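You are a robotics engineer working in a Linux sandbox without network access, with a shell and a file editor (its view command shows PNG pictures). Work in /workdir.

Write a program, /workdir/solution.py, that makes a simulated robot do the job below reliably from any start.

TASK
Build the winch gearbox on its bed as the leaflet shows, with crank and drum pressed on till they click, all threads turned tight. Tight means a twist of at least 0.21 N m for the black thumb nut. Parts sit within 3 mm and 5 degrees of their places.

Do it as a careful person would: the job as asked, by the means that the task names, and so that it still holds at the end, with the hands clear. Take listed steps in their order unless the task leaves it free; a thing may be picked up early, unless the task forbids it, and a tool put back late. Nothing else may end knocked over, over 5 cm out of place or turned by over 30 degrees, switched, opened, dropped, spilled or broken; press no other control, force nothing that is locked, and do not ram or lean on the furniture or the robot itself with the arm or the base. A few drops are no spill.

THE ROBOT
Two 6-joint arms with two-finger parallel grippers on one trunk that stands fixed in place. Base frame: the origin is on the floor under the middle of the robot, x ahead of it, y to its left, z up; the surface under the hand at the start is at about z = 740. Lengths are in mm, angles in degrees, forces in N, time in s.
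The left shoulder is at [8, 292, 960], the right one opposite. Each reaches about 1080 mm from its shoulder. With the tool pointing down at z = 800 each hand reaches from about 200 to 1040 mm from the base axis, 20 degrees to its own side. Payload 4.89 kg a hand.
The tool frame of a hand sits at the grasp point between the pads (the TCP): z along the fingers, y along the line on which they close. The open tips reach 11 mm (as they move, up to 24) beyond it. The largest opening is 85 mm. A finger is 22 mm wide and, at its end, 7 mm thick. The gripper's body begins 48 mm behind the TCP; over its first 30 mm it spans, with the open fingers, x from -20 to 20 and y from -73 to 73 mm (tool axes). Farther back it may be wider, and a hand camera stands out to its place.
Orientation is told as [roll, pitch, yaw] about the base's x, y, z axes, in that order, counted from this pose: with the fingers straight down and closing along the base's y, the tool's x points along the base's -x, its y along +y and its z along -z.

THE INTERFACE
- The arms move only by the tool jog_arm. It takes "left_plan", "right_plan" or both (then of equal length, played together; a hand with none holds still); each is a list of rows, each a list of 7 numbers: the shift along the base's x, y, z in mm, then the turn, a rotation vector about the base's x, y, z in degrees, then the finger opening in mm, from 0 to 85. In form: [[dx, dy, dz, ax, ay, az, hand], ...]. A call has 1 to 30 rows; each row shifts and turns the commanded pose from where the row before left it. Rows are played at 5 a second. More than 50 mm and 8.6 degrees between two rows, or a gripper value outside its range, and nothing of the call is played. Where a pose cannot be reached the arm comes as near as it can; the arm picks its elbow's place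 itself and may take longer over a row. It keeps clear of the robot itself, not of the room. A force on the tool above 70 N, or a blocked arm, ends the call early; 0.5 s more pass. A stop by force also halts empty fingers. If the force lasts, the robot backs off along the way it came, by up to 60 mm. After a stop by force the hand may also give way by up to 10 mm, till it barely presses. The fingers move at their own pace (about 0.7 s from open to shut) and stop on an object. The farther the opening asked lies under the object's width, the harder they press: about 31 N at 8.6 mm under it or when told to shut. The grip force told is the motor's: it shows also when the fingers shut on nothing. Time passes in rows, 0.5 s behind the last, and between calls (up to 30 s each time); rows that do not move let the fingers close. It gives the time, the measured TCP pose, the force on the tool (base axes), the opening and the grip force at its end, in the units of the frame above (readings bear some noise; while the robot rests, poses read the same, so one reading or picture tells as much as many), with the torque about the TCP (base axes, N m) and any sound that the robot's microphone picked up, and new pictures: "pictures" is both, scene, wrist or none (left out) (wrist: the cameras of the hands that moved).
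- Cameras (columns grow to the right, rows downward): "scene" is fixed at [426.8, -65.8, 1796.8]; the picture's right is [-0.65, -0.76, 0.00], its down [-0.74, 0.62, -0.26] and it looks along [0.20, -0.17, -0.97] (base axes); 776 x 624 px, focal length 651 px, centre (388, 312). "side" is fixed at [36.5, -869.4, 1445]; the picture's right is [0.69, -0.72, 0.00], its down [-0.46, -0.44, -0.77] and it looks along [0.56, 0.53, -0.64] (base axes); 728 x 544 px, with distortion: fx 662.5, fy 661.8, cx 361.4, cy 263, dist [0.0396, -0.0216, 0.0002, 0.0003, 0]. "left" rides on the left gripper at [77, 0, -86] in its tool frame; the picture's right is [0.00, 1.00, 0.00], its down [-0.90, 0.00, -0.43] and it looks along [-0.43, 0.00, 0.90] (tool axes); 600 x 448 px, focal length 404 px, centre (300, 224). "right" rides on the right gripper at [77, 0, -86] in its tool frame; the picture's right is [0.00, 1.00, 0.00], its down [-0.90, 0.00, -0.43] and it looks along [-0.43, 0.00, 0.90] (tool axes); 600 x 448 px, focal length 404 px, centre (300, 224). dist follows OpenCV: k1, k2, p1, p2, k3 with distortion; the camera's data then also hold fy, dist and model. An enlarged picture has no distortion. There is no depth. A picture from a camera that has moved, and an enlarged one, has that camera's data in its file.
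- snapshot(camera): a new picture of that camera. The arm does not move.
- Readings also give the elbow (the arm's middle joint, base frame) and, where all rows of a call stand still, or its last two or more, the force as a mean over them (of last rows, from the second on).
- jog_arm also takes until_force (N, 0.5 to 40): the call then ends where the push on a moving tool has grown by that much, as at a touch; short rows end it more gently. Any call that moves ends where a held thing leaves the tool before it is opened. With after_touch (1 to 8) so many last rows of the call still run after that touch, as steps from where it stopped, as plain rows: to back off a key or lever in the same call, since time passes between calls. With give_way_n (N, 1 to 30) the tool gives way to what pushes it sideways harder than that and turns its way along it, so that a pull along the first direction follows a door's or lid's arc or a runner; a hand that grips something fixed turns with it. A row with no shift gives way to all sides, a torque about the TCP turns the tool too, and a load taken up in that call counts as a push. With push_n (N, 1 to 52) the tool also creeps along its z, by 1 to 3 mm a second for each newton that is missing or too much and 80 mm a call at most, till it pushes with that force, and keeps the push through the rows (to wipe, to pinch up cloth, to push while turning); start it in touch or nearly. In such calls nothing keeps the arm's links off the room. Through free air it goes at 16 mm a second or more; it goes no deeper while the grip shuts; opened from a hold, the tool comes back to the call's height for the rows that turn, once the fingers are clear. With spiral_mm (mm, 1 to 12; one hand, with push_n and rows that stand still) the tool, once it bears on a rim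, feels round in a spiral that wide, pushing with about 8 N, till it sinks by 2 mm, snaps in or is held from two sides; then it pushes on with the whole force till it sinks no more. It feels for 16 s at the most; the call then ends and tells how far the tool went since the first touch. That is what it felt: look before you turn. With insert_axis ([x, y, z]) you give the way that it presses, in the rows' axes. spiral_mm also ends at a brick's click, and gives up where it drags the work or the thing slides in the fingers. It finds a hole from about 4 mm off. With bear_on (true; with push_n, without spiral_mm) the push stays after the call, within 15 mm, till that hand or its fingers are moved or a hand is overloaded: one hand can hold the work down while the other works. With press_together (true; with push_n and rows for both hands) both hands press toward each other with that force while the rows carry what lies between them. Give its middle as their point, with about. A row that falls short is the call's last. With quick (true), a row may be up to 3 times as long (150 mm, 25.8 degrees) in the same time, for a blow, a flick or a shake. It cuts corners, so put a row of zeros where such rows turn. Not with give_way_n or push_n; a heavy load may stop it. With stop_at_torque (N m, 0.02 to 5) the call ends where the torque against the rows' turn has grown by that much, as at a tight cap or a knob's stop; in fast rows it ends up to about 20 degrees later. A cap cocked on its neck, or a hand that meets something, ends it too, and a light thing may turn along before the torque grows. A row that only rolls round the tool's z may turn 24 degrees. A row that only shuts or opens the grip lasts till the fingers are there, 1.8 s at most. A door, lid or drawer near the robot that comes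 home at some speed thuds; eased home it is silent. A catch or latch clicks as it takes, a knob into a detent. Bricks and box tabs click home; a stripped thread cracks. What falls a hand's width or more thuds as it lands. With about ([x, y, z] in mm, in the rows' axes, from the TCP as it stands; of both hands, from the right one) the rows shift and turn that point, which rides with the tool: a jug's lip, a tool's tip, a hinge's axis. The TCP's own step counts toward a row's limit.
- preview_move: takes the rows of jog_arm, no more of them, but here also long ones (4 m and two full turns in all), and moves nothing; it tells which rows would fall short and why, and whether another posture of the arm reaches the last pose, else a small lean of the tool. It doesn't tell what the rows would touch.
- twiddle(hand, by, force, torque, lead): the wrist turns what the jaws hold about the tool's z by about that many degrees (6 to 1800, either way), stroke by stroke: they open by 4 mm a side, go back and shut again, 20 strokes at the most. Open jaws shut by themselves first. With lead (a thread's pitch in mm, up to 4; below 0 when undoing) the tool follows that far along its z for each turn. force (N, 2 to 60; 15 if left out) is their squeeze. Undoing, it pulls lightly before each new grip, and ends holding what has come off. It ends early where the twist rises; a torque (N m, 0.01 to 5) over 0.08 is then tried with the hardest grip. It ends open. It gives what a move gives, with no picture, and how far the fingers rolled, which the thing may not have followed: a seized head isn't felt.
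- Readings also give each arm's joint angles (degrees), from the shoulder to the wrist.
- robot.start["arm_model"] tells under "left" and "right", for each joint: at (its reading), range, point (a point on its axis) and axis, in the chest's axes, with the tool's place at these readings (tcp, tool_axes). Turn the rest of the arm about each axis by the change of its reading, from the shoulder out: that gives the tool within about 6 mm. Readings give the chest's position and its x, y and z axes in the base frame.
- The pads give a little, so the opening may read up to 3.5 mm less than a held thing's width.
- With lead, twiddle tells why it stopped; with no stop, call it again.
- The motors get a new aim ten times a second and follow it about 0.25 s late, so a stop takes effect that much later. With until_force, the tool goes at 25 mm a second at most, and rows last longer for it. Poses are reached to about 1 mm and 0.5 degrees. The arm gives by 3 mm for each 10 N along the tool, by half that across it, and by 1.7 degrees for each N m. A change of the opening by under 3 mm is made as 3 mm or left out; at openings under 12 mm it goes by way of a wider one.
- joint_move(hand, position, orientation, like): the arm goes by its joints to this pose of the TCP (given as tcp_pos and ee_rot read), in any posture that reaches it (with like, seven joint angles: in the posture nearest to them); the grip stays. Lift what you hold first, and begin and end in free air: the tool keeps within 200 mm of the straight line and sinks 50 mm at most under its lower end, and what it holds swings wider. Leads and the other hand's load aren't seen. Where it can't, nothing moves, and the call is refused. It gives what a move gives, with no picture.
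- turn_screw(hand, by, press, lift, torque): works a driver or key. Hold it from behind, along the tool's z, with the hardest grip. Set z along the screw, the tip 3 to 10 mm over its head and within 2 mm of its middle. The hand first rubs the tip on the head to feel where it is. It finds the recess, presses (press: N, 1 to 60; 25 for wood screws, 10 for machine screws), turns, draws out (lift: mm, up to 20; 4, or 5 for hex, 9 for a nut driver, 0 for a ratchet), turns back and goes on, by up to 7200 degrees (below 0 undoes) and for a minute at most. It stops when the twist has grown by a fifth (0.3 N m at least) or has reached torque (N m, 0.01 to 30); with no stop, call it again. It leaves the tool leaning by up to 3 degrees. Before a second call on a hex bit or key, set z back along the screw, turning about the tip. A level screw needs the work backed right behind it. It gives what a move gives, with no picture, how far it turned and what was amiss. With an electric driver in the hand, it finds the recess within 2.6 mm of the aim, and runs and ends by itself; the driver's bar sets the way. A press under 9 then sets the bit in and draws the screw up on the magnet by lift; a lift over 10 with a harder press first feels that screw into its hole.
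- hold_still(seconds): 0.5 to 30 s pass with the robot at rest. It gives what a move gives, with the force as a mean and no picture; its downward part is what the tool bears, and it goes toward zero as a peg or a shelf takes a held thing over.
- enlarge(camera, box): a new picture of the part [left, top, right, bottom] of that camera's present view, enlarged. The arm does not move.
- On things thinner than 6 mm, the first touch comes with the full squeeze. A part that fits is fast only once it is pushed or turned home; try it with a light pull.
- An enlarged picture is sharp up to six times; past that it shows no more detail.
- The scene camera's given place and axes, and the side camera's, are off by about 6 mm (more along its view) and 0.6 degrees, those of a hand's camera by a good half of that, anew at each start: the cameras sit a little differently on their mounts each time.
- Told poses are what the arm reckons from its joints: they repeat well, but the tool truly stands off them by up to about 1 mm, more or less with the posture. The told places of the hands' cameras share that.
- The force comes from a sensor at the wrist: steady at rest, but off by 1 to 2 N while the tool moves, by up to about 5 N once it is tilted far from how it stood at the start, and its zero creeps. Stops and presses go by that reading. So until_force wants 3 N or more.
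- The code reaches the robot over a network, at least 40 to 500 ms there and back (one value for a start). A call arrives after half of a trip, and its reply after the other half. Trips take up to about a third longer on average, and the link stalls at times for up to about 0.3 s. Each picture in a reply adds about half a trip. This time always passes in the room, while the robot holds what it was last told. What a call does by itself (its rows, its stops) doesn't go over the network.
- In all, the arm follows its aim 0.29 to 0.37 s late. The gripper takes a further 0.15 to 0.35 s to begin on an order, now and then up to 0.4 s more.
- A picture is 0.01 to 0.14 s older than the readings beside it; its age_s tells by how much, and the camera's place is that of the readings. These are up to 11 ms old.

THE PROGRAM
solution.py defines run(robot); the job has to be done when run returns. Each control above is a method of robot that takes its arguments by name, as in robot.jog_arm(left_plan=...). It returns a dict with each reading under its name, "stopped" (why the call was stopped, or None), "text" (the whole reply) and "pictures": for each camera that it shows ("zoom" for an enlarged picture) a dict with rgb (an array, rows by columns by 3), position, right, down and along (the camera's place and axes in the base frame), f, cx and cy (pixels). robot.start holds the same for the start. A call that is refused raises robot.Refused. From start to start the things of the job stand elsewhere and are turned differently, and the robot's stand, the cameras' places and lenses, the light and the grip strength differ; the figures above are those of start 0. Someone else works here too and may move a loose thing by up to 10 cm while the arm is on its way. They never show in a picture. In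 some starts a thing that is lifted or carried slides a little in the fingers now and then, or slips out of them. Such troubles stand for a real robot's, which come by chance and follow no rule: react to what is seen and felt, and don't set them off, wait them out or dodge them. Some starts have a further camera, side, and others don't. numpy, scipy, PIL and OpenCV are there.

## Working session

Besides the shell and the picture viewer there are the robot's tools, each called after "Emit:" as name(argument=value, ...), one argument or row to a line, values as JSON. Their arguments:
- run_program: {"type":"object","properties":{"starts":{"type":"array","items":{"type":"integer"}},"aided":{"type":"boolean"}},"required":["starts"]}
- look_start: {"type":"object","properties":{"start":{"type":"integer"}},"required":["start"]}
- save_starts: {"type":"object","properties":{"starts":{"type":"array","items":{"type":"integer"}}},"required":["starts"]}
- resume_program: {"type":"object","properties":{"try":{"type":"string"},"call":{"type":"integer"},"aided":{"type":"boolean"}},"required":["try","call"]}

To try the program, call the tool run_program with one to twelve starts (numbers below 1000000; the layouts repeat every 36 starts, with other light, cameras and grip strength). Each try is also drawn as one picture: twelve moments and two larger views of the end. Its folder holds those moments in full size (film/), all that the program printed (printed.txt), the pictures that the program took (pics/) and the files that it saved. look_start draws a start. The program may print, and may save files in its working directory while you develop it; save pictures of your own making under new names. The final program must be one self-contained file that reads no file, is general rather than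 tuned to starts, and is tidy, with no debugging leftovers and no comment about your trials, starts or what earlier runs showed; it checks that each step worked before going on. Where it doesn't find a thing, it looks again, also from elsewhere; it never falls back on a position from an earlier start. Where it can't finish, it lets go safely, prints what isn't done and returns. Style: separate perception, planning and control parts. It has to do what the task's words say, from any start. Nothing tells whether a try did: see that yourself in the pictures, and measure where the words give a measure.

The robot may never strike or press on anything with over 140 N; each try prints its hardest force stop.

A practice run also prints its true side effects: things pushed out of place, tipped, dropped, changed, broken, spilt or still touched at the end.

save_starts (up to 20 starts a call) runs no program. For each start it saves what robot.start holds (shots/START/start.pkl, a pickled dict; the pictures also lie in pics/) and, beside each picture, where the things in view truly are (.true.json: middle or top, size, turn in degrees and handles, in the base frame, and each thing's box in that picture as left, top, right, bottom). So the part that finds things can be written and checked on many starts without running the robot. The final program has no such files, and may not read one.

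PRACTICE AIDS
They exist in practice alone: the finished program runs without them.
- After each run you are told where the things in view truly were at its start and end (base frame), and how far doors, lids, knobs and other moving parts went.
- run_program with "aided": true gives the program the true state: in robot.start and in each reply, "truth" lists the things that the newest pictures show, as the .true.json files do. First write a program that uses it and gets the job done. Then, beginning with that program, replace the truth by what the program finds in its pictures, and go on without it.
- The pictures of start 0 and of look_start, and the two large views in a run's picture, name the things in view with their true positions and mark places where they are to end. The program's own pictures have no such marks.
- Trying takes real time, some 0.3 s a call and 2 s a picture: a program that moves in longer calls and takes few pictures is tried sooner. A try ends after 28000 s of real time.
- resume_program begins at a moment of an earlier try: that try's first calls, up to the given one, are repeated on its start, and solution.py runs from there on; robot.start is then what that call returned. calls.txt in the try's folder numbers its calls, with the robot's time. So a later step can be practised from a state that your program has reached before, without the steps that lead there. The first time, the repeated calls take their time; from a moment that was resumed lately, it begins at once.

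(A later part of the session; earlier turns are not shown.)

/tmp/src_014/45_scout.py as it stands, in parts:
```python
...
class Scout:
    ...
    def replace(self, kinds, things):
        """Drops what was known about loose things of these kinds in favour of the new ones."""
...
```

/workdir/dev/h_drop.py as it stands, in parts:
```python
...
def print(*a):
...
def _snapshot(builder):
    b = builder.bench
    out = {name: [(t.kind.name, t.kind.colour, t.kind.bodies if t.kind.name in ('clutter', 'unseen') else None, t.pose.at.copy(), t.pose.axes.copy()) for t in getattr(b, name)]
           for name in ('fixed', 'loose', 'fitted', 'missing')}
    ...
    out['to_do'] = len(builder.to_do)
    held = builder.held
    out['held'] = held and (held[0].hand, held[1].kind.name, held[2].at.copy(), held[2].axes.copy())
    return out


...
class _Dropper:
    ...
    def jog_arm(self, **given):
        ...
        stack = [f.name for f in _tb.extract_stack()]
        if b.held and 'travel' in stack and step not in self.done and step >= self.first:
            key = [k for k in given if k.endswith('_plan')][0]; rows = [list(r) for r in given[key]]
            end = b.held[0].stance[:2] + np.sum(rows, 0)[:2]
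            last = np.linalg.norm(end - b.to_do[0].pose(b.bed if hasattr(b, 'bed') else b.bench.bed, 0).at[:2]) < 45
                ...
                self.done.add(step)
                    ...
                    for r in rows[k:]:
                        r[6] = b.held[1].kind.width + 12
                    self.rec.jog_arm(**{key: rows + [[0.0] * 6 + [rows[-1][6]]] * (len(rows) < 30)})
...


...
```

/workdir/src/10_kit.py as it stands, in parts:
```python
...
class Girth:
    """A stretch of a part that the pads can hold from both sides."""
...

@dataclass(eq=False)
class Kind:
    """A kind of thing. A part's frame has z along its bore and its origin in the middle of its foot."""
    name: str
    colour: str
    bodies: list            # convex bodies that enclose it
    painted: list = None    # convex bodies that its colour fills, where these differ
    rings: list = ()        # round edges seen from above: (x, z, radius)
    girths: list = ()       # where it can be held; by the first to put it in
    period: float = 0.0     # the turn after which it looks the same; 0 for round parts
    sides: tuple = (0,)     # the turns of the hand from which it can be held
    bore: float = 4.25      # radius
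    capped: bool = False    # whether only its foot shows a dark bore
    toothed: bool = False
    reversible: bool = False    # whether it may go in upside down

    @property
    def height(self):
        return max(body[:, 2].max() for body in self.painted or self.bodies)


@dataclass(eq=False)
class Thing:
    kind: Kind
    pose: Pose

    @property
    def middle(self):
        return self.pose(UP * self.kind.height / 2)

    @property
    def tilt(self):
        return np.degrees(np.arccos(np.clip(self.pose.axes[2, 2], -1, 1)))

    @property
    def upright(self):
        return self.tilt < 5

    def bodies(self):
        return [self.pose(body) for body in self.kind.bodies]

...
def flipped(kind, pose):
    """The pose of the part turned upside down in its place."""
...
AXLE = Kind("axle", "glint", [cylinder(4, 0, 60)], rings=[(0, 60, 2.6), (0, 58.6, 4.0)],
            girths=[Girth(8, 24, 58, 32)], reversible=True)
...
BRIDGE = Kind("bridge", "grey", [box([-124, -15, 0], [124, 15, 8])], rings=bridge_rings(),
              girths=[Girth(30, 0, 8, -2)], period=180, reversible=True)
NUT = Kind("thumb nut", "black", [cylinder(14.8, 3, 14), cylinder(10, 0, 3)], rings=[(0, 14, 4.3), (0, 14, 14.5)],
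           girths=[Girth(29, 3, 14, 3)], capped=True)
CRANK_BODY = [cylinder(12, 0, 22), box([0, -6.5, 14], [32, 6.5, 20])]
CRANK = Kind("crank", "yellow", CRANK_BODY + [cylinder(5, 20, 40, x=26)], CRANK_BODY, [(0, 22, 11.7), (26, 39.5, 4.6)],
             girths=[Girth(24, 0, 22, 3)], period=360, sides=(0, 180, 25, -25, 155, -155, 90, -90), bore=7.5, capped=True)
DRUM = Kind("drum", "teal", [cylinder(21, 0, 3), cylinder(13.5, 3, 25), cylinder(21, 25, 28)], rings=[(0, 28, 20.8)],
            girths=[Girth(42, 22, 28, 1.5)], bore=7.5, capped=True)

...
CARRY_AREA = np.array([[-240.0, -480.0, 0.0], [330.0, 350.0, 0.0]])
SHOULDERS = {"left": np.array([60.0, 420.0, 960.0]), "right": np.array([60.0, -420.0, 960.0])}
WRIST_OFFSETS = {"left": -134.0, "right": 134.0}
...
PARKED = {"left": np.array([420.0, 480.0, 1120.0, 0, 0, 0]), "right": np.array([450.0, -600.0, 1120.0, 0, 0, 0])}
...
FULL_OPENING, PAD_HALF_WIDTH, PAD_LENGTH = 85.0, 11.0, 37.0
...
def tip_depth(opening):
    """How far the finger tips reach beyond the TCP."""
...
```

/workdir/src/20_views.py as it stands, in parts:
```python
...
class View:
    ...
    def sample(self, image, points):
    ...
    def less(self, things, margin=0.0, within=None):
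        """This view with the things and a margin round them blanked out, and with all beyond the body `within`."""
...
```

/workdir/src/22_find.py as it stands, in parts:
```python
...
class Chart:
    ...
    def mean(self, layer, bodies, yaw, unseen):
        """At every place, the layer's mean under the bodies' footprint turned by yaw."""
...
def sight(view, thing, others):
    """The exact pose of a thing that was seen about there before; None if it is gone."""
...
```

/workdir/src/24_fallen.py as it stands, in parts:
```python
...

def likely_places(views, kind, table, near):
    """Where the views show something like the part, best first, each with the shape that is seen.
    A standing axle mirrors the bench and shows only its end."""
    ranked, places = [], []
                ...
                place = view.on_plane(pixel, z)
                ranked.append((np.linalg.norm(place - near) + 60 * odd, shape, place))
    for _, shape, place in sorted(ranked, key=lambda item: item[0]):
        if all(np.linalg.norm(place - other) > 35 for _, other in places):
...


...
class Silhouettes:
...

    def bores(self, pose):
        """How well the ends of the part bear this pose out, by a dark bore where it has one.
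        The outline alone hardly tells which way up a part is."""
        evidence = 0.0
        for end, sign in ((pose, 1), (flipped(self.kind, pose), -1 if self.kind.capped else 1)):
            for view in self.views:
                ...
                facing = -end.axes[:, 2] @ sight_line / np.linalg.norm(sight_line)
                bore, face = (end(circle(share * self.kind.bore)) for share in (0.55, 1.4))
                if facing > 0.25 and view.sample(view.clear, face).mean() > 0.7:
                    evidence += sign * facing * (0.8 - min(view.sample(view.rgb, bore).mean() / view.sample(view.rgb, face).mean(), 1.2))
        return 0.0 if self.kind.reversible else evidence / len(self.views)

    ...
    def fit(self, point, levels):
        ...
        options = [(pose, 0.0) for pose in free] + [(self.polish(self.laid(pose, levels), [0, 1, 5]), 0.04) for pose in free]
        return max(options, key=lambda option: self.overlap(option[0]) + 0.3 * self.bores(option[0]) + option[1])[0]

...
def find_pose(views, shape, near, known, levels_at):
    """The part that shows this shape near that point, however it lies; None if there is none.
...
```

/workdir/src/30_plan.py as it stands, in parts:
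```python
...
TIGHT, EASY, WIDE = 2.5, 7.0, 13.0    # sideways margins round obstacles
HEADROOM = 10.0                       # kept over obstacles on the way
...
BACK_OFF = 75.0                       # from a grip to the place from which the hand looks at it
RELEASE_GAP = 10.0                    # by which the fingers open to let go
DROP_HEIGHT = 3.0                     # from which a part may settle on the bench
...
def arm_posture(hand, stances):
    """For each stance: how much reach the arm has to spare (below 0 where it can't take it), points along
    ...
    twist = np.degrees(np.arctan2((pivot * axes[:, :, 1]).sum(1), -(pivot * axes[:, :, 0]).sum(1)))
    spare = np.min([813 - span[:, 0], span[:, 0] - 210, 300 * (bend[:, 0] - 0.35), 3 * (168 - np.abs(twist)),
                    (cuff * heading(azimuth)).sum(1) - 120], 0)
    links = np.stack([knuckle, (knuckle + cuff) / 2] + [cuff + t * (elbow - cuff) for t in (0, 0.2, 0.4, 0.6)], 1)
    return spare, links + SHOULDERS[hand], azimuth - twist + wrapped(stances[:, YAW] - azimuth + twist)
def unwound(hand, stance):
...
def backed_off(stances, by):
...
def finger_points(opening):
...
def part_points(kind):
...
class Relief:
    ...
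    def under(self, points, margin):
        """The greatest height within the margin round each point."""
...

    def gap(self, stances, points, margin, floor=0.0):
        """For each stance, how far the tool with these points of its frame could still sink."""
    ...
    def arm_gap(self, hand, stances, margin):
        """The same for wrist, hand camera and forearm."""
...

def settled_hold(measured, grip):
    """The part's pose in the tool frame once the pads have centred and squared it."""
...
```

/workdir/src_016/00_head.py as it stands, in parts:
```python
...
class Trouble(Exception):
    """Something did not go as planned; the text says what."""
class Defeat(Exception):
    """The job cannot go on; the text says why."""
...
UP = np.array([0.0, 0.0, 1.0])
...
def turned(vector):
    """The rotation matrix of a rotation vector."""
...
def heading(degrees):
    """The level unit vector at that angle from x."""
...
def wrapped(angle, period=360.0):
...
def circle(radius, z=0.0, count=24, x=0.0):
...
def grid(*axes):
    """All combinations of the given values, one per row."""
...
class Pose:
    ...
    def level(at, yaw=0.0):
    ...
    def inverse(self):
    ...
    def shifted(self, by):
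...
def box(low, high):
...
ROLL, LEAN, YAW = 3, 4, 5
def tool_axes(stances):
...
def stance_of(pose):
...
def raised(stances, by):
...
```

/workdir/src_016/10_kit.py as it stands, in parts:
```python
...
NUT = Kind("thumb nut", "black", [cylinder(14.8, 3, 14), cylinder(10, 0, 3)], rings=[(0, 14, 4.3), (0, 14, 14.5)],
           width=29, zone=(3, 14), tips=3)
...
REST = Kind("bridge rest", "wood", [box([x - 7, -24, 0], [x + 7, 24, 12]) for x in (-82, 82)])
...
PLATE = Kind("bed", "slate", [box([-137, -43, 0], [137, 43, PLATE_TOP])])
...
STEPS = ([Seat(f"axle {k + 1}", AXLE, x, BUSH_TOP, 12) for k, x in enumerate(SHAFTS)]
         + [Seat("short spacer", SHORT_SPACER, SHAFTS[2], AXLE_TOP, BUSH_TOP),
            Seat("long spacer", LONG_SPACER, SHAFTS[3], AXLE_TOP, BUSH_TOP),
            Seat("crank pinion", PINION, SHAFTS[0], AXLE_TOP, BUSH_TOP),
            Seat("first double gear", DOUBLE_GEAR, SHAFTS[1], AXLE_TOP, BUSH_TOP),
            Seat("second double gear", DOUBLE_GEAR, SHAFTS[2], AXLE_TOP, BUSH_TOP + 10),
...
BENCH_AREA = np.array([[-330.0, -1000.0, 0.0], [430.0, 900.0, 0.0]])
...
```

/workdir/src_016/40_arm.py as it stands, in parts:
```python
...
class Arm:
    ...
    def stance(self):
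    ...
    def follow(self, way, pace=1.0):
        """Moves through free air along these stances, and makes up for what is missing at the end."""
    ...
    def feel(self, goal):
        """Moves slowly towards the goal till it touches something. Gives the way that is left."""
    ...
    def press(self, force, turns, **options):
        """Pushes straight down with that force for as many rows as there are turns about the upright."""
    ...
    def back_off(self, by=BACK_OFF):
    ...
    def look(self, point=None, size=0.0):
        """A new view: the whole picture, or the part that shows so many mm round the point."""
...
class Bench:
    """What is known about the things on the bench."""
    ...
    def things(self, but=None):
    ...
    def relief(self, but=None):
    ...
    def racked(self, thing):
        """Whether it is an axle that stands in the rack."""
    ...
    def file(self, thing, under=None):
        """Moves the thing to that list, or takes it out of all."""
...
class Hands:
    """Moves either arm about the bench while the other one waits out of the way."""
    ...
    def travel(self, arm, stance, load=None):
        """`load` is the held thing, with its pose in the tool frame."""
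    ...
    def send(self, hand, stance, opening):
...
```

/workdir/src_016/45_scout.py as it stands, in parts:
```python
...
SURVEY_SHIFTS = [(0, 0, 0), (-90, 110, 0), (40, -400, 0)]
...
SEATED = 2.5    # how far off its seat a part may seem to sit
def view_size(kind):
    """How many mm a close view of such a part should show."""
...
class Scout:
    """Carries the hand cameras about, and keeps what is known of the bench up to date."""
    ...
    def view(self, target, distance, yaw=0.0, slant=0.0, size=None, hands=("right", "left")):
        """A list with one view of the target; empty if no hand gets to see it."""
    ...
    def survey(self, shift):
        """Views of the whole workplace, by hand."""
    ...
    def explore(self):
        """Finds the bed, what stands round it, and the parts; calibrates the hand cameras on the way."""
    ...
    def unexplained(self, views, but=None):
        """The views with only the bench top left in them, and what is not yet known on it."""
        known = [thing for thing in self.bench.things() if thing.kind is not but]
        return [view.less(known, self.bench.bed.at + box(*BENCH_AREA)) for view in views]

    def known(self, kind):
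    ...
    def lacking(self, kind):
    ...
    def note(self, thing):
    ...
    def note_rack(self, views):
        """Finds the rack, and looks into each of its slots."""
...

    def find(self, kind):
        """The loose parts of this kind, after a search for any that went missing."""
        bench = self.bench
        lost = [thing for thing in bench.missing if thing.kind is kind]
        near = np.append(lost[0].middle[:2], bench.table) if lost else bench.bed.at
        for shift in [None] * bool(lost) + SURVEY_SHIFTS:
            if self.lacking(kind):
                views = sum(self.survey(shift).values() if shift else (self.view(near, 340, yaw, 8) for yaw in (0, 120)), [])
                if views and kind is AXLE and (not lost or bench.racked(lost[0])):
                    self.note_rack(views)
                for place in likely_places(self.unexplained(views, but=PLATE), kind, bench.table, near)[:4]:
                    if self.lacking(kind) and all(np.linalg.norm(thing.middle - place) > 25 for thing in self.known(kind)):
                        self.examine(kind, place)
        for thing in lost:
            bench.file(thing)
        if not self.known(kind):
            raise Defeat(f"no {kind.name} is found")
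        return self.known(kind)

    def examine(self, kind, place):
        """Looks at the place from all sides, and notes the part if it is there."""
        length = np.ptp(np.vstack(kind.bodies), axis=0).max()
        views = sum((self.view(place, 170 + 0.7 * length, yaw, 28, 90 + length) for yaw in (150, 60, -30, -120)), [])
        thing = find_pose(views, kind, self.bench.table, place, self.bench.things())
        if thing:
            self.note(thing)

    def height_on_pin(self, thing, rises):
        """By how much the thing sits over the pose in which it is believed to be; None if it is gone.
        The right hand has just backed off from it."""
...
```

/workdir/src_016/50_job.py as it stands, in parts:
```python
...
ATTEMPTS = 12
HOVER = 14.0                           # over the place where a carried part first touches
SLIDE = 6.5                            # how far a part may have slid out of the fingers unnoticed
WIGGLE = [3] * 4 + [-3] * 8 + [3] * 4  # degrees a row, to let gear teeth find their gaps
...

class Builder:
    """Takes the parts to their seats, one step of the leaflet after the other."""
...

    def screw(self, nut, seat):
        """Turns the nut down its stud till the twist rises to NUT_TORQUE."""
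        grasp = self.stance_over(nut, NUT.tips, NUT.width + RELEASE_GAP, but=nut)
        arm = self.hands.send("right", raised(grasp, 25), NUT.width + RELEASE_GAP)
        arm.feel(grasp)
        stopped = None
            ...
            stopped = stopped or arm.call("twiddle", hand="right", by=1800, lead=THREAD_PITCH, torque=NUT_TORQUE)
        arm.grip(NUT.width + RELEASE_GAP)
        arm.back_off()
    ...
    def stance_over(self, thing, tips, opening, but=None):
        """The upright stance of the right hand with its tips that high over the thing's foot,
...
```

```bash
cd /workdir && python3 - <<'EOF'
def sub(f, a, b, n=1):
    s=open(f).read(); assert s.count(a)==n,(f,a,s.count(a)); open(f,'w').write(s.replace(a,b))
f='src/10_kit.py'
sub(f,'''    bore: float = 4.25      # radius
    capped: bool = False    # whether only its foot shows a dark bore
''','''    mark: tuple = (2.3, 6)  # the radii at which its ends look dark and light, as bore and face do
    plain_top: bool = False     # whether only its foot has that mark
''')
sub(f,'girths=[Girth(29, 3, 14, 3)], capped=True)','girths=[Girth(29, 3, 14, 3)], mark=(11, 6), plain_top=True)')
sub(f,'''90, -90), bore=7.5, capped=True)''','''90, -90),
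             mark=(4, 10.5), plain_top=True)''')
sub(f,'''1.5)], bore=7.5, capped=True)''','''1.5)], mark=(4, 10.5), plain_top=True)''')
f='src/24_fallen.py'
sub(f,'''    def bores(self, pose):
        """How well the ends of the part bear this pose out, by a dark bore where it has one.
        The outline alone hardly tells which way up a part is."""''','''    def marks(self, pose):
        """How well the marks on its ends bear the pose out; the outline hardly tells which way up a part is."""''')
sub(f,'self.kind.capped','self.kind.plain_top')
sub(f,'''                bore, face = (end(circle(share * self.kind.bore)) for share in (0.55, 1.4))
                if facing > 0.25 and view.sample(view.clear, face).mean() > 0.7:
                    evidence += sign * facing * (0.8 - min(view.sample(view.rgb, bore).mean() / view.sample(view.rgb, face).mean(), 1.2))
''','''                dark, light = (view.sample(view.rgb, end(circle(radius))).mean() + 0.01 for radius in self.kind.mark)
                if facing > 0.25 and view.sample(view.clear, end(circle(max(self.kind.mark)))).mean() > 0.7:
                    evidence += sign * facing * (0.8 - min(dark / light, 1.2))
''')
sub(f,'self.bores(','self.marks(')

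# ---- planning
f='src/30_plan.py'
sub(f,'''    spare = np.min([813 - span[:, 0], span[:, 0] - 210, 300 * (bend[:, 0] - 0.35), 3 * (168 - np.abs(twist)),
                    (cuff * heading(azimuth)).sum(1) - 120], 0)
''','''    apart = [np.linalg.norm((wrist + SHOULDERS[hand] - place[OTHER[hand]][:3])[:, :2], axis=1) - room
             for place, room in ((SHOULDERS, 300), (PARKED, 210))]
    spare = np.min([813 - span[:, 0], span[:, 0] - 210, 300 * (bend[:, 0] - 0.35), 3 * (168 - np.abs(twist)),
                    (cuff * heading(azimuth)).sum(1) - 120, *apart], 0)
''')
sub('src/10_kit.py','''SHOULDERS = {''','''OTHER = {"left": "right", "right": "left"}
SHOULDERS = {''')
s=open(f).read()
a=s.index('@dataclass(eq=False)\nclass Grip:'); b=s.index('def settled_hold')
s=s[:a]+'''@dataclass(eq=False)
class Grip:
    tool: Pose      # in the part's frame
    width: float
    exact: bool     # whether it holds the part truly enough to put it in
    cost: float


@dataclass
class Transfer:
    hand: str
    source: Pose    # of the part
    grip: Grip
    opening: float
    goal: Pose      # of the part
    seats: bool     # whether the goal is its seat

    def stances(self):
        return list(stances_for([self.source, self.goal], self.grip.tool))


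@cache
def part_faces(kind):
    return [ConvexHull(body).equations for body in kind.bodies]


def fingers_clear(kind, tool, width):
    """Whether the fingers can close to that width without touching the part before."""
    fingers = tool(np.vstack([finger_points(width + gap) for gap in (4, 12, 24)]))
    return all((fingers @ faces[:, :3].T + faces[:, 3]).max(1).min() > 1 for faces in part_faces(kind))


@cache
def girth_grips(kind, steepest):
    """All ways in which the pads can hold the part across its axis, best first.
    The fingers come from at most `steepest` off that axis."""
    tilts = [(lean, 0) for lean in np.arange(-180, 180, 7.5) if abs(lean) <= steepest]
    tilts += [(0, roll) for roll in (-12, -6, 6, 12) if kind.period]
    rises, grips = (0, 3, -3, 6, 10, -7) + (14, 18, 23) * (steepest > 90), []
    for (rank, girth), (lean, roll), side in itertools.product(enumerate(kind.girths), tilts, kind.sides):
        axes, depth = tool_axes([0, 0, 0, roll, lean, side]), tip_depth(girth.width)
        flanks = grid([0], [-girth.width / 2, girth.width / 2], np.linspace(girth.low, girth.high, 41)) @ turned(UP * side).T
        corner = PAD_HALF_WIDTH * abs(axes[2, 0]) + girth.width / 2 * abs(axes[2, 1])
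        for offset, rise in itertools.product((0, -4.5, 4.5, -9, 9), rises):
            tool = Pose(UP * (girth.tips + rise + corner) + offset * heading(side) - depth * axes[:, 2], axes)
            tool = tool.shifted(axes[:, 1] * tool.inverse()(flanks.mean(0))[1])
            x, _, z = tool.inverse()(flanks).T
            covered = (np.abs(x) <= PAD_HALF_WIDTH - 1) & (z <= depth - 0.5 * abs(axes[2, 0])) & (z >= depth - PAD_LENGTH)
            bite = covered.reshape(2, -1).mean(1).min() * (girth.high - girth.low)
            if bite >= (7.5 if roll else 3.5) and fingers_clear(kind, tool, girth.width):
                wanting = max(min(girth.high - max(girth.low, girth.tips), 10) - bite, 0)
                cost = (abs(lean) + 3 * abs(roll) + min(abs(wrapped(side, 180)), 30) + abs(rise) + 0.3 * abs(offset)
                        + 3 * wanting + 20 * rank)
                grips.append(Grip(tool, girth.width, not rank and (not roll or kind is BRIDGE), cost))
    return sorted(grips, key=lambda grip: grip.cost)


@cache
def end_grips(kind):
    """The ways to hold a lying part by its two ends."""
    grips = []
    for turn, offset, bite in itertools.product(np.arange(0, kind.period or 1, 30), (0, -5, 5, -8, 8, -10, 10), (2.5, 6)):
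        axes = tool_axes([0, 0, 0, 90, 0, turn])
        tool = Pose(UP * kind.height / 2 + axes @ [offset, 0, bite - tip_depth(kind.height)], axes)
        if fingers_clear(kind, tool, kind.height):
            grips.append(Grip(tool, kind.height, False, 3 * abs(offset) - bite))
    return sorted(grips, key=lambda grip: grip.cost)


def stances_for(poses, tool):
    return np.array([stance_of(pose @ tool) for pose in poses])


def alike(kind, pose):
    """The poses in which the part looks just as in this one."""
    ends = [pose] + [flipped(kind, pose)] * bool(kind.reversible and pose.axes[2, 2] < 0.7)
    return [end @ Pose.level([0, 0, 0], turn) for end in ends for turn in np.arange(0, 360, kind.period or 15)]


def stance_costs(relief, hand, stances, width, opening, lift, margin=TIGHT):
    """How awkward it is to grip or let go in each stance, with room for that lift; infinite where
    it cannot be done."""
    costs = np.full(len(stances), np.inf)
    usable = np.flatnonzero(tool_axes(stances)[:, 2, 2] < -0.42)
    if len(usable):
        moved = [stances[usable], backed_off(stances[usable], BACK_OFF), raised(stances[usable], lift)]
        spare = np.full(len(stances), -1.0)
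        spare[usable] = arm_posture(hand, np.vstack(moved))[0].reshape(3, -1).min(0)
        usable = np.flatnonzero(spare > 0)
    for apart, back in ((opening, 0), (width, 0), (opening, 25), (opening, 50), (opening, BACK_OFF)):
        if len(usable):
            placed = backed_off(stances[usable], back)
            usable = usable[(relief.gap(placed, finger_points(apart), margin) > 0.4) & (relief.arm_gap(hand, placed, EASY) > 5)]
    if len(usable):
        cramped = sum(relief.gap(stances[usable], finger_points(opening), wider) < 0.4 for wider in (EASY, WIDE))
        cramped += relief.arm_gap(hand, stances[usable], WIDE) < 2 * HEADROOM
        costs[usable] = 15 * cramped + np.maximum(12 - spare[usable], 0) + 0.5 * np.abs(stances[usable, ROLL])
    return costs


def shunning(stances, failed):
    """Extra costs for the stances that are like those in which something went wrong before."""
    offsets = stances[:, None] - np.reshape(failed, (-1, 6))
    offsets[..., YAW] = wrapped(offsets[..., YAW])
    return 30 * np.exp(-np.linalg.norm(offsets, axis=-1) / 30).sum(1)


def free_spots(relief, spots, near):
    """Of these bare spots, some with room all round and within easy reach of the right hand."""
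    reach = np.linalg.norm((spots - SHOULDERS["right"])[:, :2], axis=1)
    spots = spots[(reach > 400) & (reach < 820) & (relief.under(spots, 52) <= relief.table + 1)]
    spots, chosen = spots[np.argsort(np.linalg.norm(spots - near, axis=1))], []
    for spot in spots:
        if all(np.linalg.norm(spot - other) > 45 for other in chosen):
            chosen.append(spot)
    return chosen[:25]


def standing(kind, spots, attitudes, relief):
    """Poses of the part on the bench at these spots, tilted in one of these ways, in which it touches nothing."""
    points, poses = part_points(kind), []
    for spot, axes, yaw in itertools.product(spots, attitudes, np.arange(0, 360, 30)):
        pose = Pose(np.zeros(3), turned(UP * yaw) @ axes)
        pose = pose.shifted(spot - pose(UP * kind.height / 2) * [1, 1, 0] - UP * pose(points)[:, 2].min())
        if relief.under(pose(points), WIDE).max() <= relief.table + 1:
            poses.append(pose)
    return poses


def destinations(relief, thing, seat_pose, spots):
    """Where the thing may go next, best first: whether that is its seat, its poses there, the grips
    for it, and the room that the fingers need. A part that cannot be stood up in one go is set down
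    leaning, so that it tips the rest of the way, or else brought into the open as it lies."""
    kind = thing.kind
    if thing.upright or kind is AXLE:
        yield True, alike(kind, seat_pose), [grip for grip in girth_grips(kind, 60 if kind is AXLE else 23) if grip.exact], TIGHT
    near = free_spots(relief, spots, thing.middle)
    if kind is AXLE:
        grips, goals = girth_grips(kind, 120), standing(kind, near, [turned([0, 90, 0])], relief)
    elif thing.upright:
        grips, goals = girth_grips(kind, 60), standing(kind, near, [np.eye(3)], relief)
    else:
        grips, goals = girth_grips(kind, 180), standing(kind, near[:6], [thing.pose.axes], relief)
        for tilt in (0, 15, 35, 55, 70, 90):
            if tilt < max(thing.tilt - 40, 1):
                attitudes = [turned(tilt * heading(turn + 90)) for turn in np.arange(0, (tilt and kind.period) or 1, 90)]
                yield False, standing(kind, near[:6], attitudes, relief), grips, TIGHT
    for margin in (TIGHT, 0.0):
        yield False, goals, grips, margin
        yield False, goals, end_grips(kind), margin


def plan_transfer(relief, thing, seat_pose, spots, yaw_now, failed):
    """The easiest way to bring the thing to its seat with the right hand, or else with either hand
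    to a handier place; None if there is none. It shuns the stances that have failed."""
    sources = alike(thing.kind, thing.pose)

    @cache
    def picks_with(grip, hand, opening, margin):
        picks, lift = stances_for(sources, grip.tool), 70 if thing.kind is AXLE else 45
        return picks, stance_costs(relief, hand, picks, grip.width, opening, lift, margin) + shunning(picks, failed)

    for seats, goals, grips, margin in destinations(relief, thing, seat_pose, spots):
        best = (np.inf, None)
        for grip, hand, gap in itertools.product(grips if goals else [], ["right"] + ["left"] * (not seats), (22, 10)):
            cost = grip.cost + 25 * (hand == "left") + 20 * (gap < 22)
            if cost >= best[0]:
                continue
            picks, pick_costs = picks_with(grip, hand, grip.width + gap, margin)
            if cost + pick_costs.min() >= best[0]:
                continue
            places = raised(stances_for(goals, grip.tool), 0 if seats else DROP_HEIGHT)
            place_costs = stance_costs(relief, hand, places, grip.width, grip.width + RELEASE_GAP, 70) + shunning(places, failed)
            place_costs += 0.02 * np.linalg.norm(places[:, :3] - thing.middle, axis=1) * (not seats)
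            pick_yaws, place_yaws = arm_posture(hand, picks)[2], arm_posture(hand, places)[2]
            totals = (cost + (pick_costs + 0.02 * np.abs(pick_yaws - yaw_now))[:, None] + place_costs
                      + 0.04 * np.abs(pick_yaws[:, None] - place_yaws))
            i, j = np.unravel_index(np.argmin(totals), totals.shape)
            if totals[i, j] < best[0]:
                best = (totals[i, j], Transfer(hand, sources[i], grip, grip.width + gap, goals[j], seats))
        if best[1]:
            return best[1]
    return None


'''+s[b:]
open(f,'w').write(s)
EOF
cat dev/t_plan.py; cd dev; python3 t_cases.py nut drum crank gear
```

```text
from layouts import *
import traceback
beds=pickle.load(open('/workdir/dev/beds.pkl','rb'))
def bench_of(s):
    at,yaw,L=beds[s]
    bed=Pose.level([round((at[0]-32)/50)*50+32, round(at[1]/50)*50, 740],-90)
    if s==17: bed=Pose.level([532,-250,740],-90)
    b=Bench(bed=bed)
    l=L[0] if L and s!=24 else (bed.at+[225,0,0],0)
    b.fixed=[Thing(k,bed) for k in BED]+[Thing(LEAFLET,Pose.level(l[0]-at+bed.at if L and s!=24 else l[0],l[1])),Thing(LEAFLET,Pose.level(bed.at+[221,670,0]))]
    ax=[]
    for t in truth_of(s):
        if t['name'] in K:
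            k=K[t['name']]; p=Pose.level([*t['centre'][:2],t['foot_top_z'][0]],t['yaw'])
            if k is CRANK: p=p@Pose.level([-10,0,0])
            b.loose.append(Thing(k,p))
            if k is AXLE: ax.append(p)
            if k is BRIDGE: b.fixed.append(Thing(REST,p.shifted(-12*UP)))
    m=np.mean([p.at for p in ax],0); b.fixed.append(Thing(RACK,Pose.level([*m[:2],740],bearing(ax[0].at-ax[1].at))))
    b.spots=grid(bed.at[0]+np.arange(-290,180,12),bed.at[1]+np.arange(-550,330,12),[740])
    return b
WAYS=[]
if __name__=='__main__':
  for s in map(int,sys.argv[1:]):
    b=bench_of(s); now={h:PARKED[h].copy() for h in PARKED}; out=[]; t0=time.time(); tmax=0
    for seat in STEPS:
        for n in range(3):
            try:
                thing=min([t for t in b.loose if t.kind is seat.kind],key=lambda t:np.linalg.norm(t.middle-SHOULDERS['right']))
                t1=time.time()
                tr=plan_transfer(b.relief(thing),thing,seat.pose(b.bed,seat.rest),b.spots,now['right'][YAW])
                tmax=max(tmax,time.time()-t1)
                if not tr: raise Trouble("no way to take")
                g=stance_of(tr.source@tr.grip); h=tr.hand
                way=b.relief().route(h,now[h],backed_off(g,BACK_OFF),finger_points(round(tr.opening)))
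                b.file(thing)
                hold=tr.grip.inverse(); home=stance_of(tr.goal@tr.grip)
                over=seat.entry-seat.rest+14 if tr.seats else 26
                way2=b.relief().route(h,g,raised(home,over),np.vstack([finger_points(seat.kind.width),hold(part_points(seat.kind))]),b.bed.at+CARRY_AREA); tmax=max(tmax,time.time()-t1); WAYS.append((s,seat,[g]+way2,tr)); rows=np.array(rows_along([unwound(h,g)]+way2,.55)); r1=np.array(rows_along([now[h]]+way,1)); assert np.linalg.norm(r1[:,:3],axis=1).max()<50 and np.linalg.norm(r1[:,3:],axis=1).max()<8.6
                now[h]=backed_off(home,BACK_OFF); thing.pose=tr.goal; b.file(thing,b.fitted if tr.seats else b.loose)
                note=('L' if h=='left' else '')+('' if tr.seats else 'relay')+(f' lean{g[LEAN]:.0f}' if abs(g[LEAN])>1 else '')+(f' roll{g[ROLL]:.0f}' if abs(g[ROLL])>1 else '')+(' tight' if tr.opening<seat.kind.width+20 else '')+(f' rows{len(rows)}' if len(rows)>58 else '')
                hi=max(w[2] for w in way2)-740
                if hi>170: note+=f' hi{hi:.0f}'
                if note: out.append(f'{seat.title}:{note}')
                if tr.seats: break
            except Trouble as e:
                out.append(f'!!{seat.title}: {e}'); break
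    print(s,b.bed.at[:2],f'{time.time()-t0:.0f}s max {tmax:.1f}',out,flush=True)

    if len(sys.argv)<6:
        rel=bench_of(s).relief(); im=cv2.cvtColor(np.uint8(np.clip((rel.heights-740)*2+40*(rel.heights>741),0,255)),cv2.COLOR_GRAY2RGB); im=cv2.resize(im,None,fx=2,fy=2,interpolation=0)
        for s2,seat,way,tr in WAYS:
            if s2==s:
                for a,c in zip(way,way[1:]):
                    z=(tool_pose(c)@tr.grip.inverse()).at[2]-740
                    cv2.line(im,(int(a[1]+1200),int(a[0])),(int(c[1]+1200),int(c[0])),(int(min(z*3,255)),int(max(255-z*3,0)),0),2)
        x,y=b.bed.at[:2].astype(int); cv2.imwrite(f'/tmp/way{s}.png',im[x-330:x+330,y+1200-500:y+1200+450,::-1])
016_start16:321 FALSE crank pinion [ -48. -103.   27.] 0
016_start16:360 FALSE double gear [-29. -62.  16.] 18
016_start19:467 thumb nut [-126.  -27.   19.] tilt 180 MISSED
016_start19:487 FALSE thumb nut [-626.  -62.  100.] 165
016_start19:638 thumb nut [-126.  -27.   19.] tilt 180 MISSED
37 cases, 23 with truth, 5 bad; cpu [0.8 2. ]
```

```bash
cd /workdir && python3 - <<'EOF'
def sub(f, a, b, n=1):
    s=open(f).read(); assert s.count(a)==n,(f,a,s.count(a)); open(f,'w').write(s.replace(a,b))
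f='src/45_scout.py'
sub(f,'view.less(known, self.bench.bed.at + box(*BENCH_AREA))','view.less(known, 2.0, self.bench.bed.at + box(*BENCH_AREA))')
s=open(f).read()
a=s.index('    def find(self, kind):'); b=s.index('    def height_on_pin')
s=s[:a]+'''    def find(self, kind):
        """The loose parts of this kind, after a search if one went missing or none is known."""
        bench, examined = self.bench, []
        lost = [thing for thing in bench.missing if thing.kind is kind]
        near = np.append(lost[0].middle[:2], bench.table) if lost else bench.bed.at
        for shift in [None] * bool(lost) + SURVEY_SHIFTS:
            if self.lacking(kind) and (lost or not self.known(kind)):
                views = sum(self.survey(shift).values() if shift else (self.view(near, 340, yaw, 8) for yaw in (0, 120)), [])
                if views and kind is AXLE and (not lost or bench.racked(lost[0])):
                    self.note_rack(views)
                for shape, place in likely_places(self.unexplained(views, but=PLATE), kind, bench.table, near, examined)[:4]:
                    if self.lacking(kind):
                        examined.append(place)
                        self.examine(shape, place)
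        for thing in lost:
            bench.file(thing)
        if not self.known(kind):
            raise Defeat(f"no {kind.name} is found")
        return self.known(kind)

    def examine(self, shape, place):
        """Looks at the place from all sides, and notes the part if it is there."""
        length, relief = np.ptp(np.vstack(shape.bodies), axis=0).max(), self.bench.relief()
        views = sum((self.view(place, 170 + 0.7 * length, yaw, 28, 90 + length) for yaw in (150, 60, -30, -120)), [])
        thing = find_pose(views, shape, place, self.bench.things(), relief.levels)
        if thing and relief.drop(thing) < REST.height + 3:
            self.note(thing)

'''+s[b:]
open(f,'w').write(s)
f='src/24_fallen.py'
sub(f,'''def likely_places(views, kind, table, near):
    """Where the views show something like the part, best first, each with the shape that is seen.
    A standing axle mirrors the bench and shows only its end."""''','''def likely_places(views, kind, table, near, examined):
    """Where else than at the examined places the views show something like the part, best first, each
    with the shape that is seen. A standing axle mirrors the bench and shows only its end."""''')
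sub(f,'''                ranked.append((np.linalg.norm(place - near) + 60 * odd, shape, place))
''','''                if all(np.linalg.norm(place - other) > 20 for other in examined):
                    ranked.append((np.linalg.norm(place - near) + 60 * odd, shape, place))
''')
f='src/30_plan.py'
sub(f,'''    def gap(self, stances,''','''    def drop(self, thing):
        """How far the thing could sink; below 0 if it stands in or close by something."""
        points = thing.pose(part_points(thing.kind))
        return (points[:, 2] - self.under(points, EASY)).min()

    def gap(self, stances,''')

f='src/50_job.py'
s=open(f).read()
a=s.index('class Builder:'); b=s.index('    def screw(self')
s=s[:a]+'''@dataclass
class Load:
    """A part in the fingers."""
    arm: Arm
    thing: Thing
    hold: Pose      # in the tool frame
    width: float

    def check(self):
        if self.arm.width < self.width - 5:
            raise Trouble("it slipped out of the fingers")


class Builder:
    """Takes the parts to their seats, one step of the leaflet after the other."""

    def __init__(self, robot):
        self.bench = Bench()
        self.hands = Hands(robot, self.bench)
        self.scout = Scout(self.hands, self.bench)
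        self.to_do, self.load = list(STEPS), None

    def build(self):
        self.scout.explore()
        while self.to_do:
            self.fit(self.to_do[0])
            print(f"done: {self.to_do.pop(0).title}")

    def fit(self, seat):
        failed = []
        for _ in range(ATTEMPTS):
            transfer = None
            try:
                if not self.seated(seat):
                    thing, transfer = self.plan(seat, failed)
                    self.pick(thing, transfer)
                    self.place(transfer, seat)
                for thing in self.seated(seat):
                    self.check_seat(thing, seat)
                    if seat.home:
                        (self.screw if seat.kind is NUT else self.press_home)(thing, seat)
                    return
            except Trouble as trouble:
                print(f"{seat.title}: {trouble}")
                failed += transfer.stances() if transfer else []
                self.let_go(seat)
        raise Defeat(f"gave up on the {seat.title}")

    def seated(self, seat):
        """A list with the part that was put on this seat, if there is one."""
        place = seat.pose(self.bench.bed, seat.rest).at
        return [thing for thing in self.bench.fitted
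                if thing.kind is seat.kind and np.linalg.norm((thing.pose.at - place)[:2]) < 5]

    def plan(self, seat, failed):
        """A part for this seat, fallen ones first, and its way there or else to a handier place."""
        bench = self.bench
        thing = min(self.scout.find(seat.kind),
                    key=lambda thing: (thing.upright, np.linalg.norm(thing.middle - SHOULDERS["right"])))
        transfer = plan_transfer(bench.relief(but=thing), thing, seat.pose(bench.bed, seat.rest), bench.spots,
                                 self.hands.arms["right"].stance[YAW], failed)
        if not transfer:
            bench.file(thing, bench.missing)
            raise Trouble("there is no way to take it")
        return thing, transfer

    def pick(self, thing, transfer):
        bench, grip = self.bench, transfer.grip
        thing.pose = transfer.source
        arm = self.hands.send(transfer.hand, backed_off(stance_of(thing.pose @ grip.tool), BACK_OFF), transfer.opening)
        bench.file(thing, bench.missing)
        pose = sight(arm.look(thing.middle, view_size(thing.kind) + thing.kind.height / 2), thing, bench.things())
        if not pose:
            raise Trouble("it is no longer where it was seen")
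        thing.pose = pose
        grasp = unwound(arm.hand, stance_of(pose @ grip.tool))
        arm.follow([backed_off(grasp, 40)], pace=0.5)
        if arm.feel(grasp) > 3:
            arm.back_off()
            raise Trouble("the fingers met something on the way down")
        arm.grip(0)
        if abs(arm.width - grip.width) > 4:
            arm.grip(transfer.opening)
            arm.back_off()
            raise Trouble("the fingers did not close on it")
        bench.file(thing)
        self.load, arm.heard = Load(arm, thing, settled_hold(arm.pose.inverse() @ pose, grip.tool), grip.width), ""

    def place(self, transfer, seat):
        """A part that is set down lying or leaning has to be looked for again."""
        if not transfer.seats:
            self.lower(transfer.goal, 0)
            self.release(transfer.goal, self.bench.loose if self.load.thing.upright else self.bench.missing)
        elif self.lower(transfer.goal, seat.entry - seat.rest) < SLIDE:
            self.release(transfer.goal, self.bench.fitted)
        else:
            raise Trouble("it does not go on to its seat")

    def check_seat(self, thing, seat):
        rise = self.scout.height_on_pin(thing, np.arange(-10 if seat.home else -3, 24))
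        if rise is None:
            self.bench.file(thing, self.bench.missing)
            raise Trouble("it is not on its seat")
        thing.pose = thing.pose.shifted(UP * rise * (abs(rise) > SEATED))
        if rise > SEATED:
            self.bench.file(thing, self.bench.loose)
            raise Trouble(f"it sits {rise} mm too high")

    def lower(self, goal, way):
        """Carries the load over the goal and lowers it by feel; for the last `way` mm it slides
        on a pin or in a hole. Gives by how much it stays short."""
        load, arm, kind = self.load, self.load.arm, self.load.thing.kind
        home = unwound(arm.hand, stance_of(goal @ load.hold.inverse()))
        self.hands.travel(arm, raised(home, way + HOVER), Thing(kind, load.hold))
        place, short = home[:2], np.inf
        for attempt in range(5):
            load.check()
            arm.feel(np.array([*place, home[2] - 5, *home[3:]]))
            before, short = short, arm.stance[2] - home[2]
            if short < 2 or way < 2 or before - 0.5 < short < SLIDE:
                break
            if attempt and short > way - 5:
                arm.press(10, [0] * 5, spiral_mm=5)
            else:
                pin = (goal.at - arm.pose.at) * [1, 1, 0]
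                arm.press(10, WIGGLE if kind.toothed else [0] * 8, about=pin.tolist())
            place = arm.stance[:2]
        load.check()
        return short

    def release(self, pose, under):
        load, self.load = self.load, None
        load.thing.pose = pose
        self.bench.file(load.thing, under)
        load.arm.grip(load.width + RELEASE_GAP)
        load.arm.back_off()

    def let_go(self, seat):
        """Puts a held part back where it came from. One that has slipped out counts as missing,
        unless it may have fallen on to its seat."""
        load, bench = self.load, self.bench
        if not load:
            return
        try:
            load.check()
            short = self.lower(load.thing.pose, -bench.relief().drop(load.thing))
            self.release(load.thing.pose, bench.loose if short < SLIDE else bench.missing)
        except Trouble:
            if self.load:
                self.load, pose = None, load.arm.pose @ load.hold
                fall = seat.pose(bench.bed, seat.rest).at - pose.at
                over_seat = np.linalg.norm(fall[:2]) < 10
                load.thing.pose = pose.shifted(fall * over_seat)
                bench.file(load.thing, bench.fitted if over_seat else bench.missing)
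                load.arm.grip(load.width + RELEASE_GAP)

'''+s[b:]
s=s.replace('''        grasp = self.stance_over(nut, NUT.tips, NUT.width + RELEASE_GAP, but=nut)
        arm = self.hands.send("right", raised(grasp, 25), NUT.width + RELEASE_GAP)
''','''        tips, opening = NUT.girths[0].tips, NUT.girths[0].width + RELEASE_GAP
        grasp = self.stance_over(nut, tips, opening, but=nut)
        arm = self.hands.send("right", raised(grasp, 25), opening)
''').replace('arm.grip(NUT.width + RELEASE_GAP)','arm.grip(opening)')
open(f,'w').write(s)
for f in ('dev/h_main.py','dev/h_drop.py'):
    sub(f,'''    held = builder.held
    out['held'] = held and (held[0].hand, held[1].kind.name, held[2].at.copy(), held[2].axes.copy())''','''    held = builder.load
    out['held'] = held and (held.arm.hand, held.thing.kind.name, held.hold.at.copy(), held.hold.axes.copy())''')
f='dev/h_drop.py'
sub(f,'if b.held and','if b.load and'); sub(f,'b.held[0].stance','b.load.arm.stance'); sub(f,'b.held[1].kind.width','b.load.width')
f='dev/t_plan.py'
sub(f,"now['right'][YAW])","now['right'][YAW],[])"); sub(f,'tr.source@tr.grip','tr.source@tr.grip.tool'); sub(f,'tr.grip.inverse()','tr.grip.tool.inverse()',2); sub(f,'tr.goal@tr.grip','tr.goal@tr.grip.tool'); sub(f,'seat.kind.width','tr.grip.width',2)
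EOF
grep -n "\.width\b" src/*.py | grep -v "grip.width\|arm.width\|girth.width\|load.width\|self.width"; cd dev; (python3 t_plan.py $(seq 0 2 35) > /tmp/a.txt 2>&1 &) ; python3 t_plan.py $(seq 1 2 35) > /tmp/b.txt 2>&1; sleep 20; cat /tmp/a.txt /tmp/b.txt | sed 's/second/2/g;s/first/1/g;s/double //g;s/thumb //g' | cut -c1-200
```

```text
src/50_job.py:170:        tips, opening = NUT.girths[0].tips, NUT.girths[0].width + RELEASE_GAP
0 [ 632. -350.] 8s max 1.7 []
2 [ 782. -300.] 6s max 1.5 ['crank pinion: lean-7', 'drum gear: lean-22']
4 [ 782. -350.] 5s max 0.9 []
6 [ 532. -250.] 6s max 1.0 ['drum: lean22']
8 [ 832. -250.] 7s max 1.3 ['1 gear: lean22', '2 gear:Lrelay lean-30', 'bridge: roll6', 'crank: rows62']
10 [ 882. -250.] 7s max 1.1 ['axle 4: lean-7', 'short spacer: lean-7', '2 gear:Lrelay lean-30', 'drum gear: lean22', 'bridge: roll12', 'crank: rows62']
12 [ 882. -250.] 7s max 1.0 ['axle 4: lean-7', 'long spacer: lean-22', '1 gear: lean-7', '2 gear:relay lean38', 'bridge: roll12']
14 [ 832. -250.] 9s max 2.2 ['short spacer: lean-15', 'long spacer:relay lean-30', '2 gear: lean-22', 'drum gear:Lrelay lean-22']
16 [ 732. -250.] 6s max 1.0 ['crank: lean7']
18 [ 832. -250.] 9s max 1.9 ['long spacer:relay lean-30', 'crank pinion: lean-7', '2 gear: lean-15', 'drum gear:Lrelay lean45', 'crank: rows72']
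20 [ 832. -250.] 8s max 2.3 ['short spacer: lean-22', '2 gear: lean-7', 'drum gear: lean-15', 'bridge: lean-7', 'drum:relay lean-38']
22 [ 632. -250.] 6s max 0.9 ['crank pinion: lean22', '2 gear: lean7', 'crank: rows77']
24 [ 532. -250.] 5s max 0.9 []
26 [ 732. -250.] 9s max 3.8 ['drum gear: lean22', 'crank:relay roll-12', 'crank: rows61']
28 [ 632. -250.] 6s max 1.0 ['crank: rows70']
30 [ 832. -250.] 6s max 1.1 ['2 gear: lean-15', 'drum gear: lean-7', 'crank: lean-15']
32 [ 782. -250.] 7s max 1.5 ['short spacer: lean-7', 'crank pinion: lean-15', '2 gear:Lrelay lean-7']
34 [ 782. -250.] 6s max 1.1 ['2 gear:relay lean-38', 'drum gear: lean-7']
1 [ 632. -250.] 7s max 1.5 []
3 [ 532. -250.] 6s max 1.1 ['crank: lean-7 tight']
5 [ 882. -250.] 6s max 1.0 ['axle 4: lean7', 'crank pinion: lean7', '2 gear: lean22', 'bridge: roll12', 'nut 2: lean-7']
7 [ 832. -250.] 5s max 1.1 ['axle 4: lean-7', 'drum gear: lean22', 'bridge: lean15', 'crank: lean22']
9 [ 832. -250.] 6s max 1.0 ['axle 4: lean-7', 'long spacer: lean-7', '2 gear: lean7']
11 [ 832. -350.] 5s max 0.9 ['crank pinion: lean15']
13 [ 532. -250.] 6s max 1.1 []
15 [ 632. -250.] 5s max 1.0 []
17 [ 532. -250.] 5s max 0.9 []
19 [ 732. -300.] 6s max 1.0 []
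21 [ 832. -250.] 8s max 2.5 ['axle 3: lean-7', 'axle 4: lean-7', 'drum gear:relay lean38', 'bridge: lean7']
23 [ 732. -250.] 6s max 1.3 ['crank pinion: lean-7']
25 [ 782. -350.] 8s max 2.6 ['crank pinion:relay lean-30']
27 [ 732. -250.] 5s max 0.9 ['2 gear: lean-7', 'drum gear: lean-7']
29 [ 732. -250.] 6s max 1.0 ['crank: rows70']
31 [ 782. -250.] 6s max 1.1 ['drum gear: lean22', 'nut 2: lean15', 'crank: rows59']
33 [ 732. -300.] 5s max 0.9 ['2 gear: lean-22']
35 [ 732. -300.] 6s max 1.0 ['drum gear: lean-15']
```

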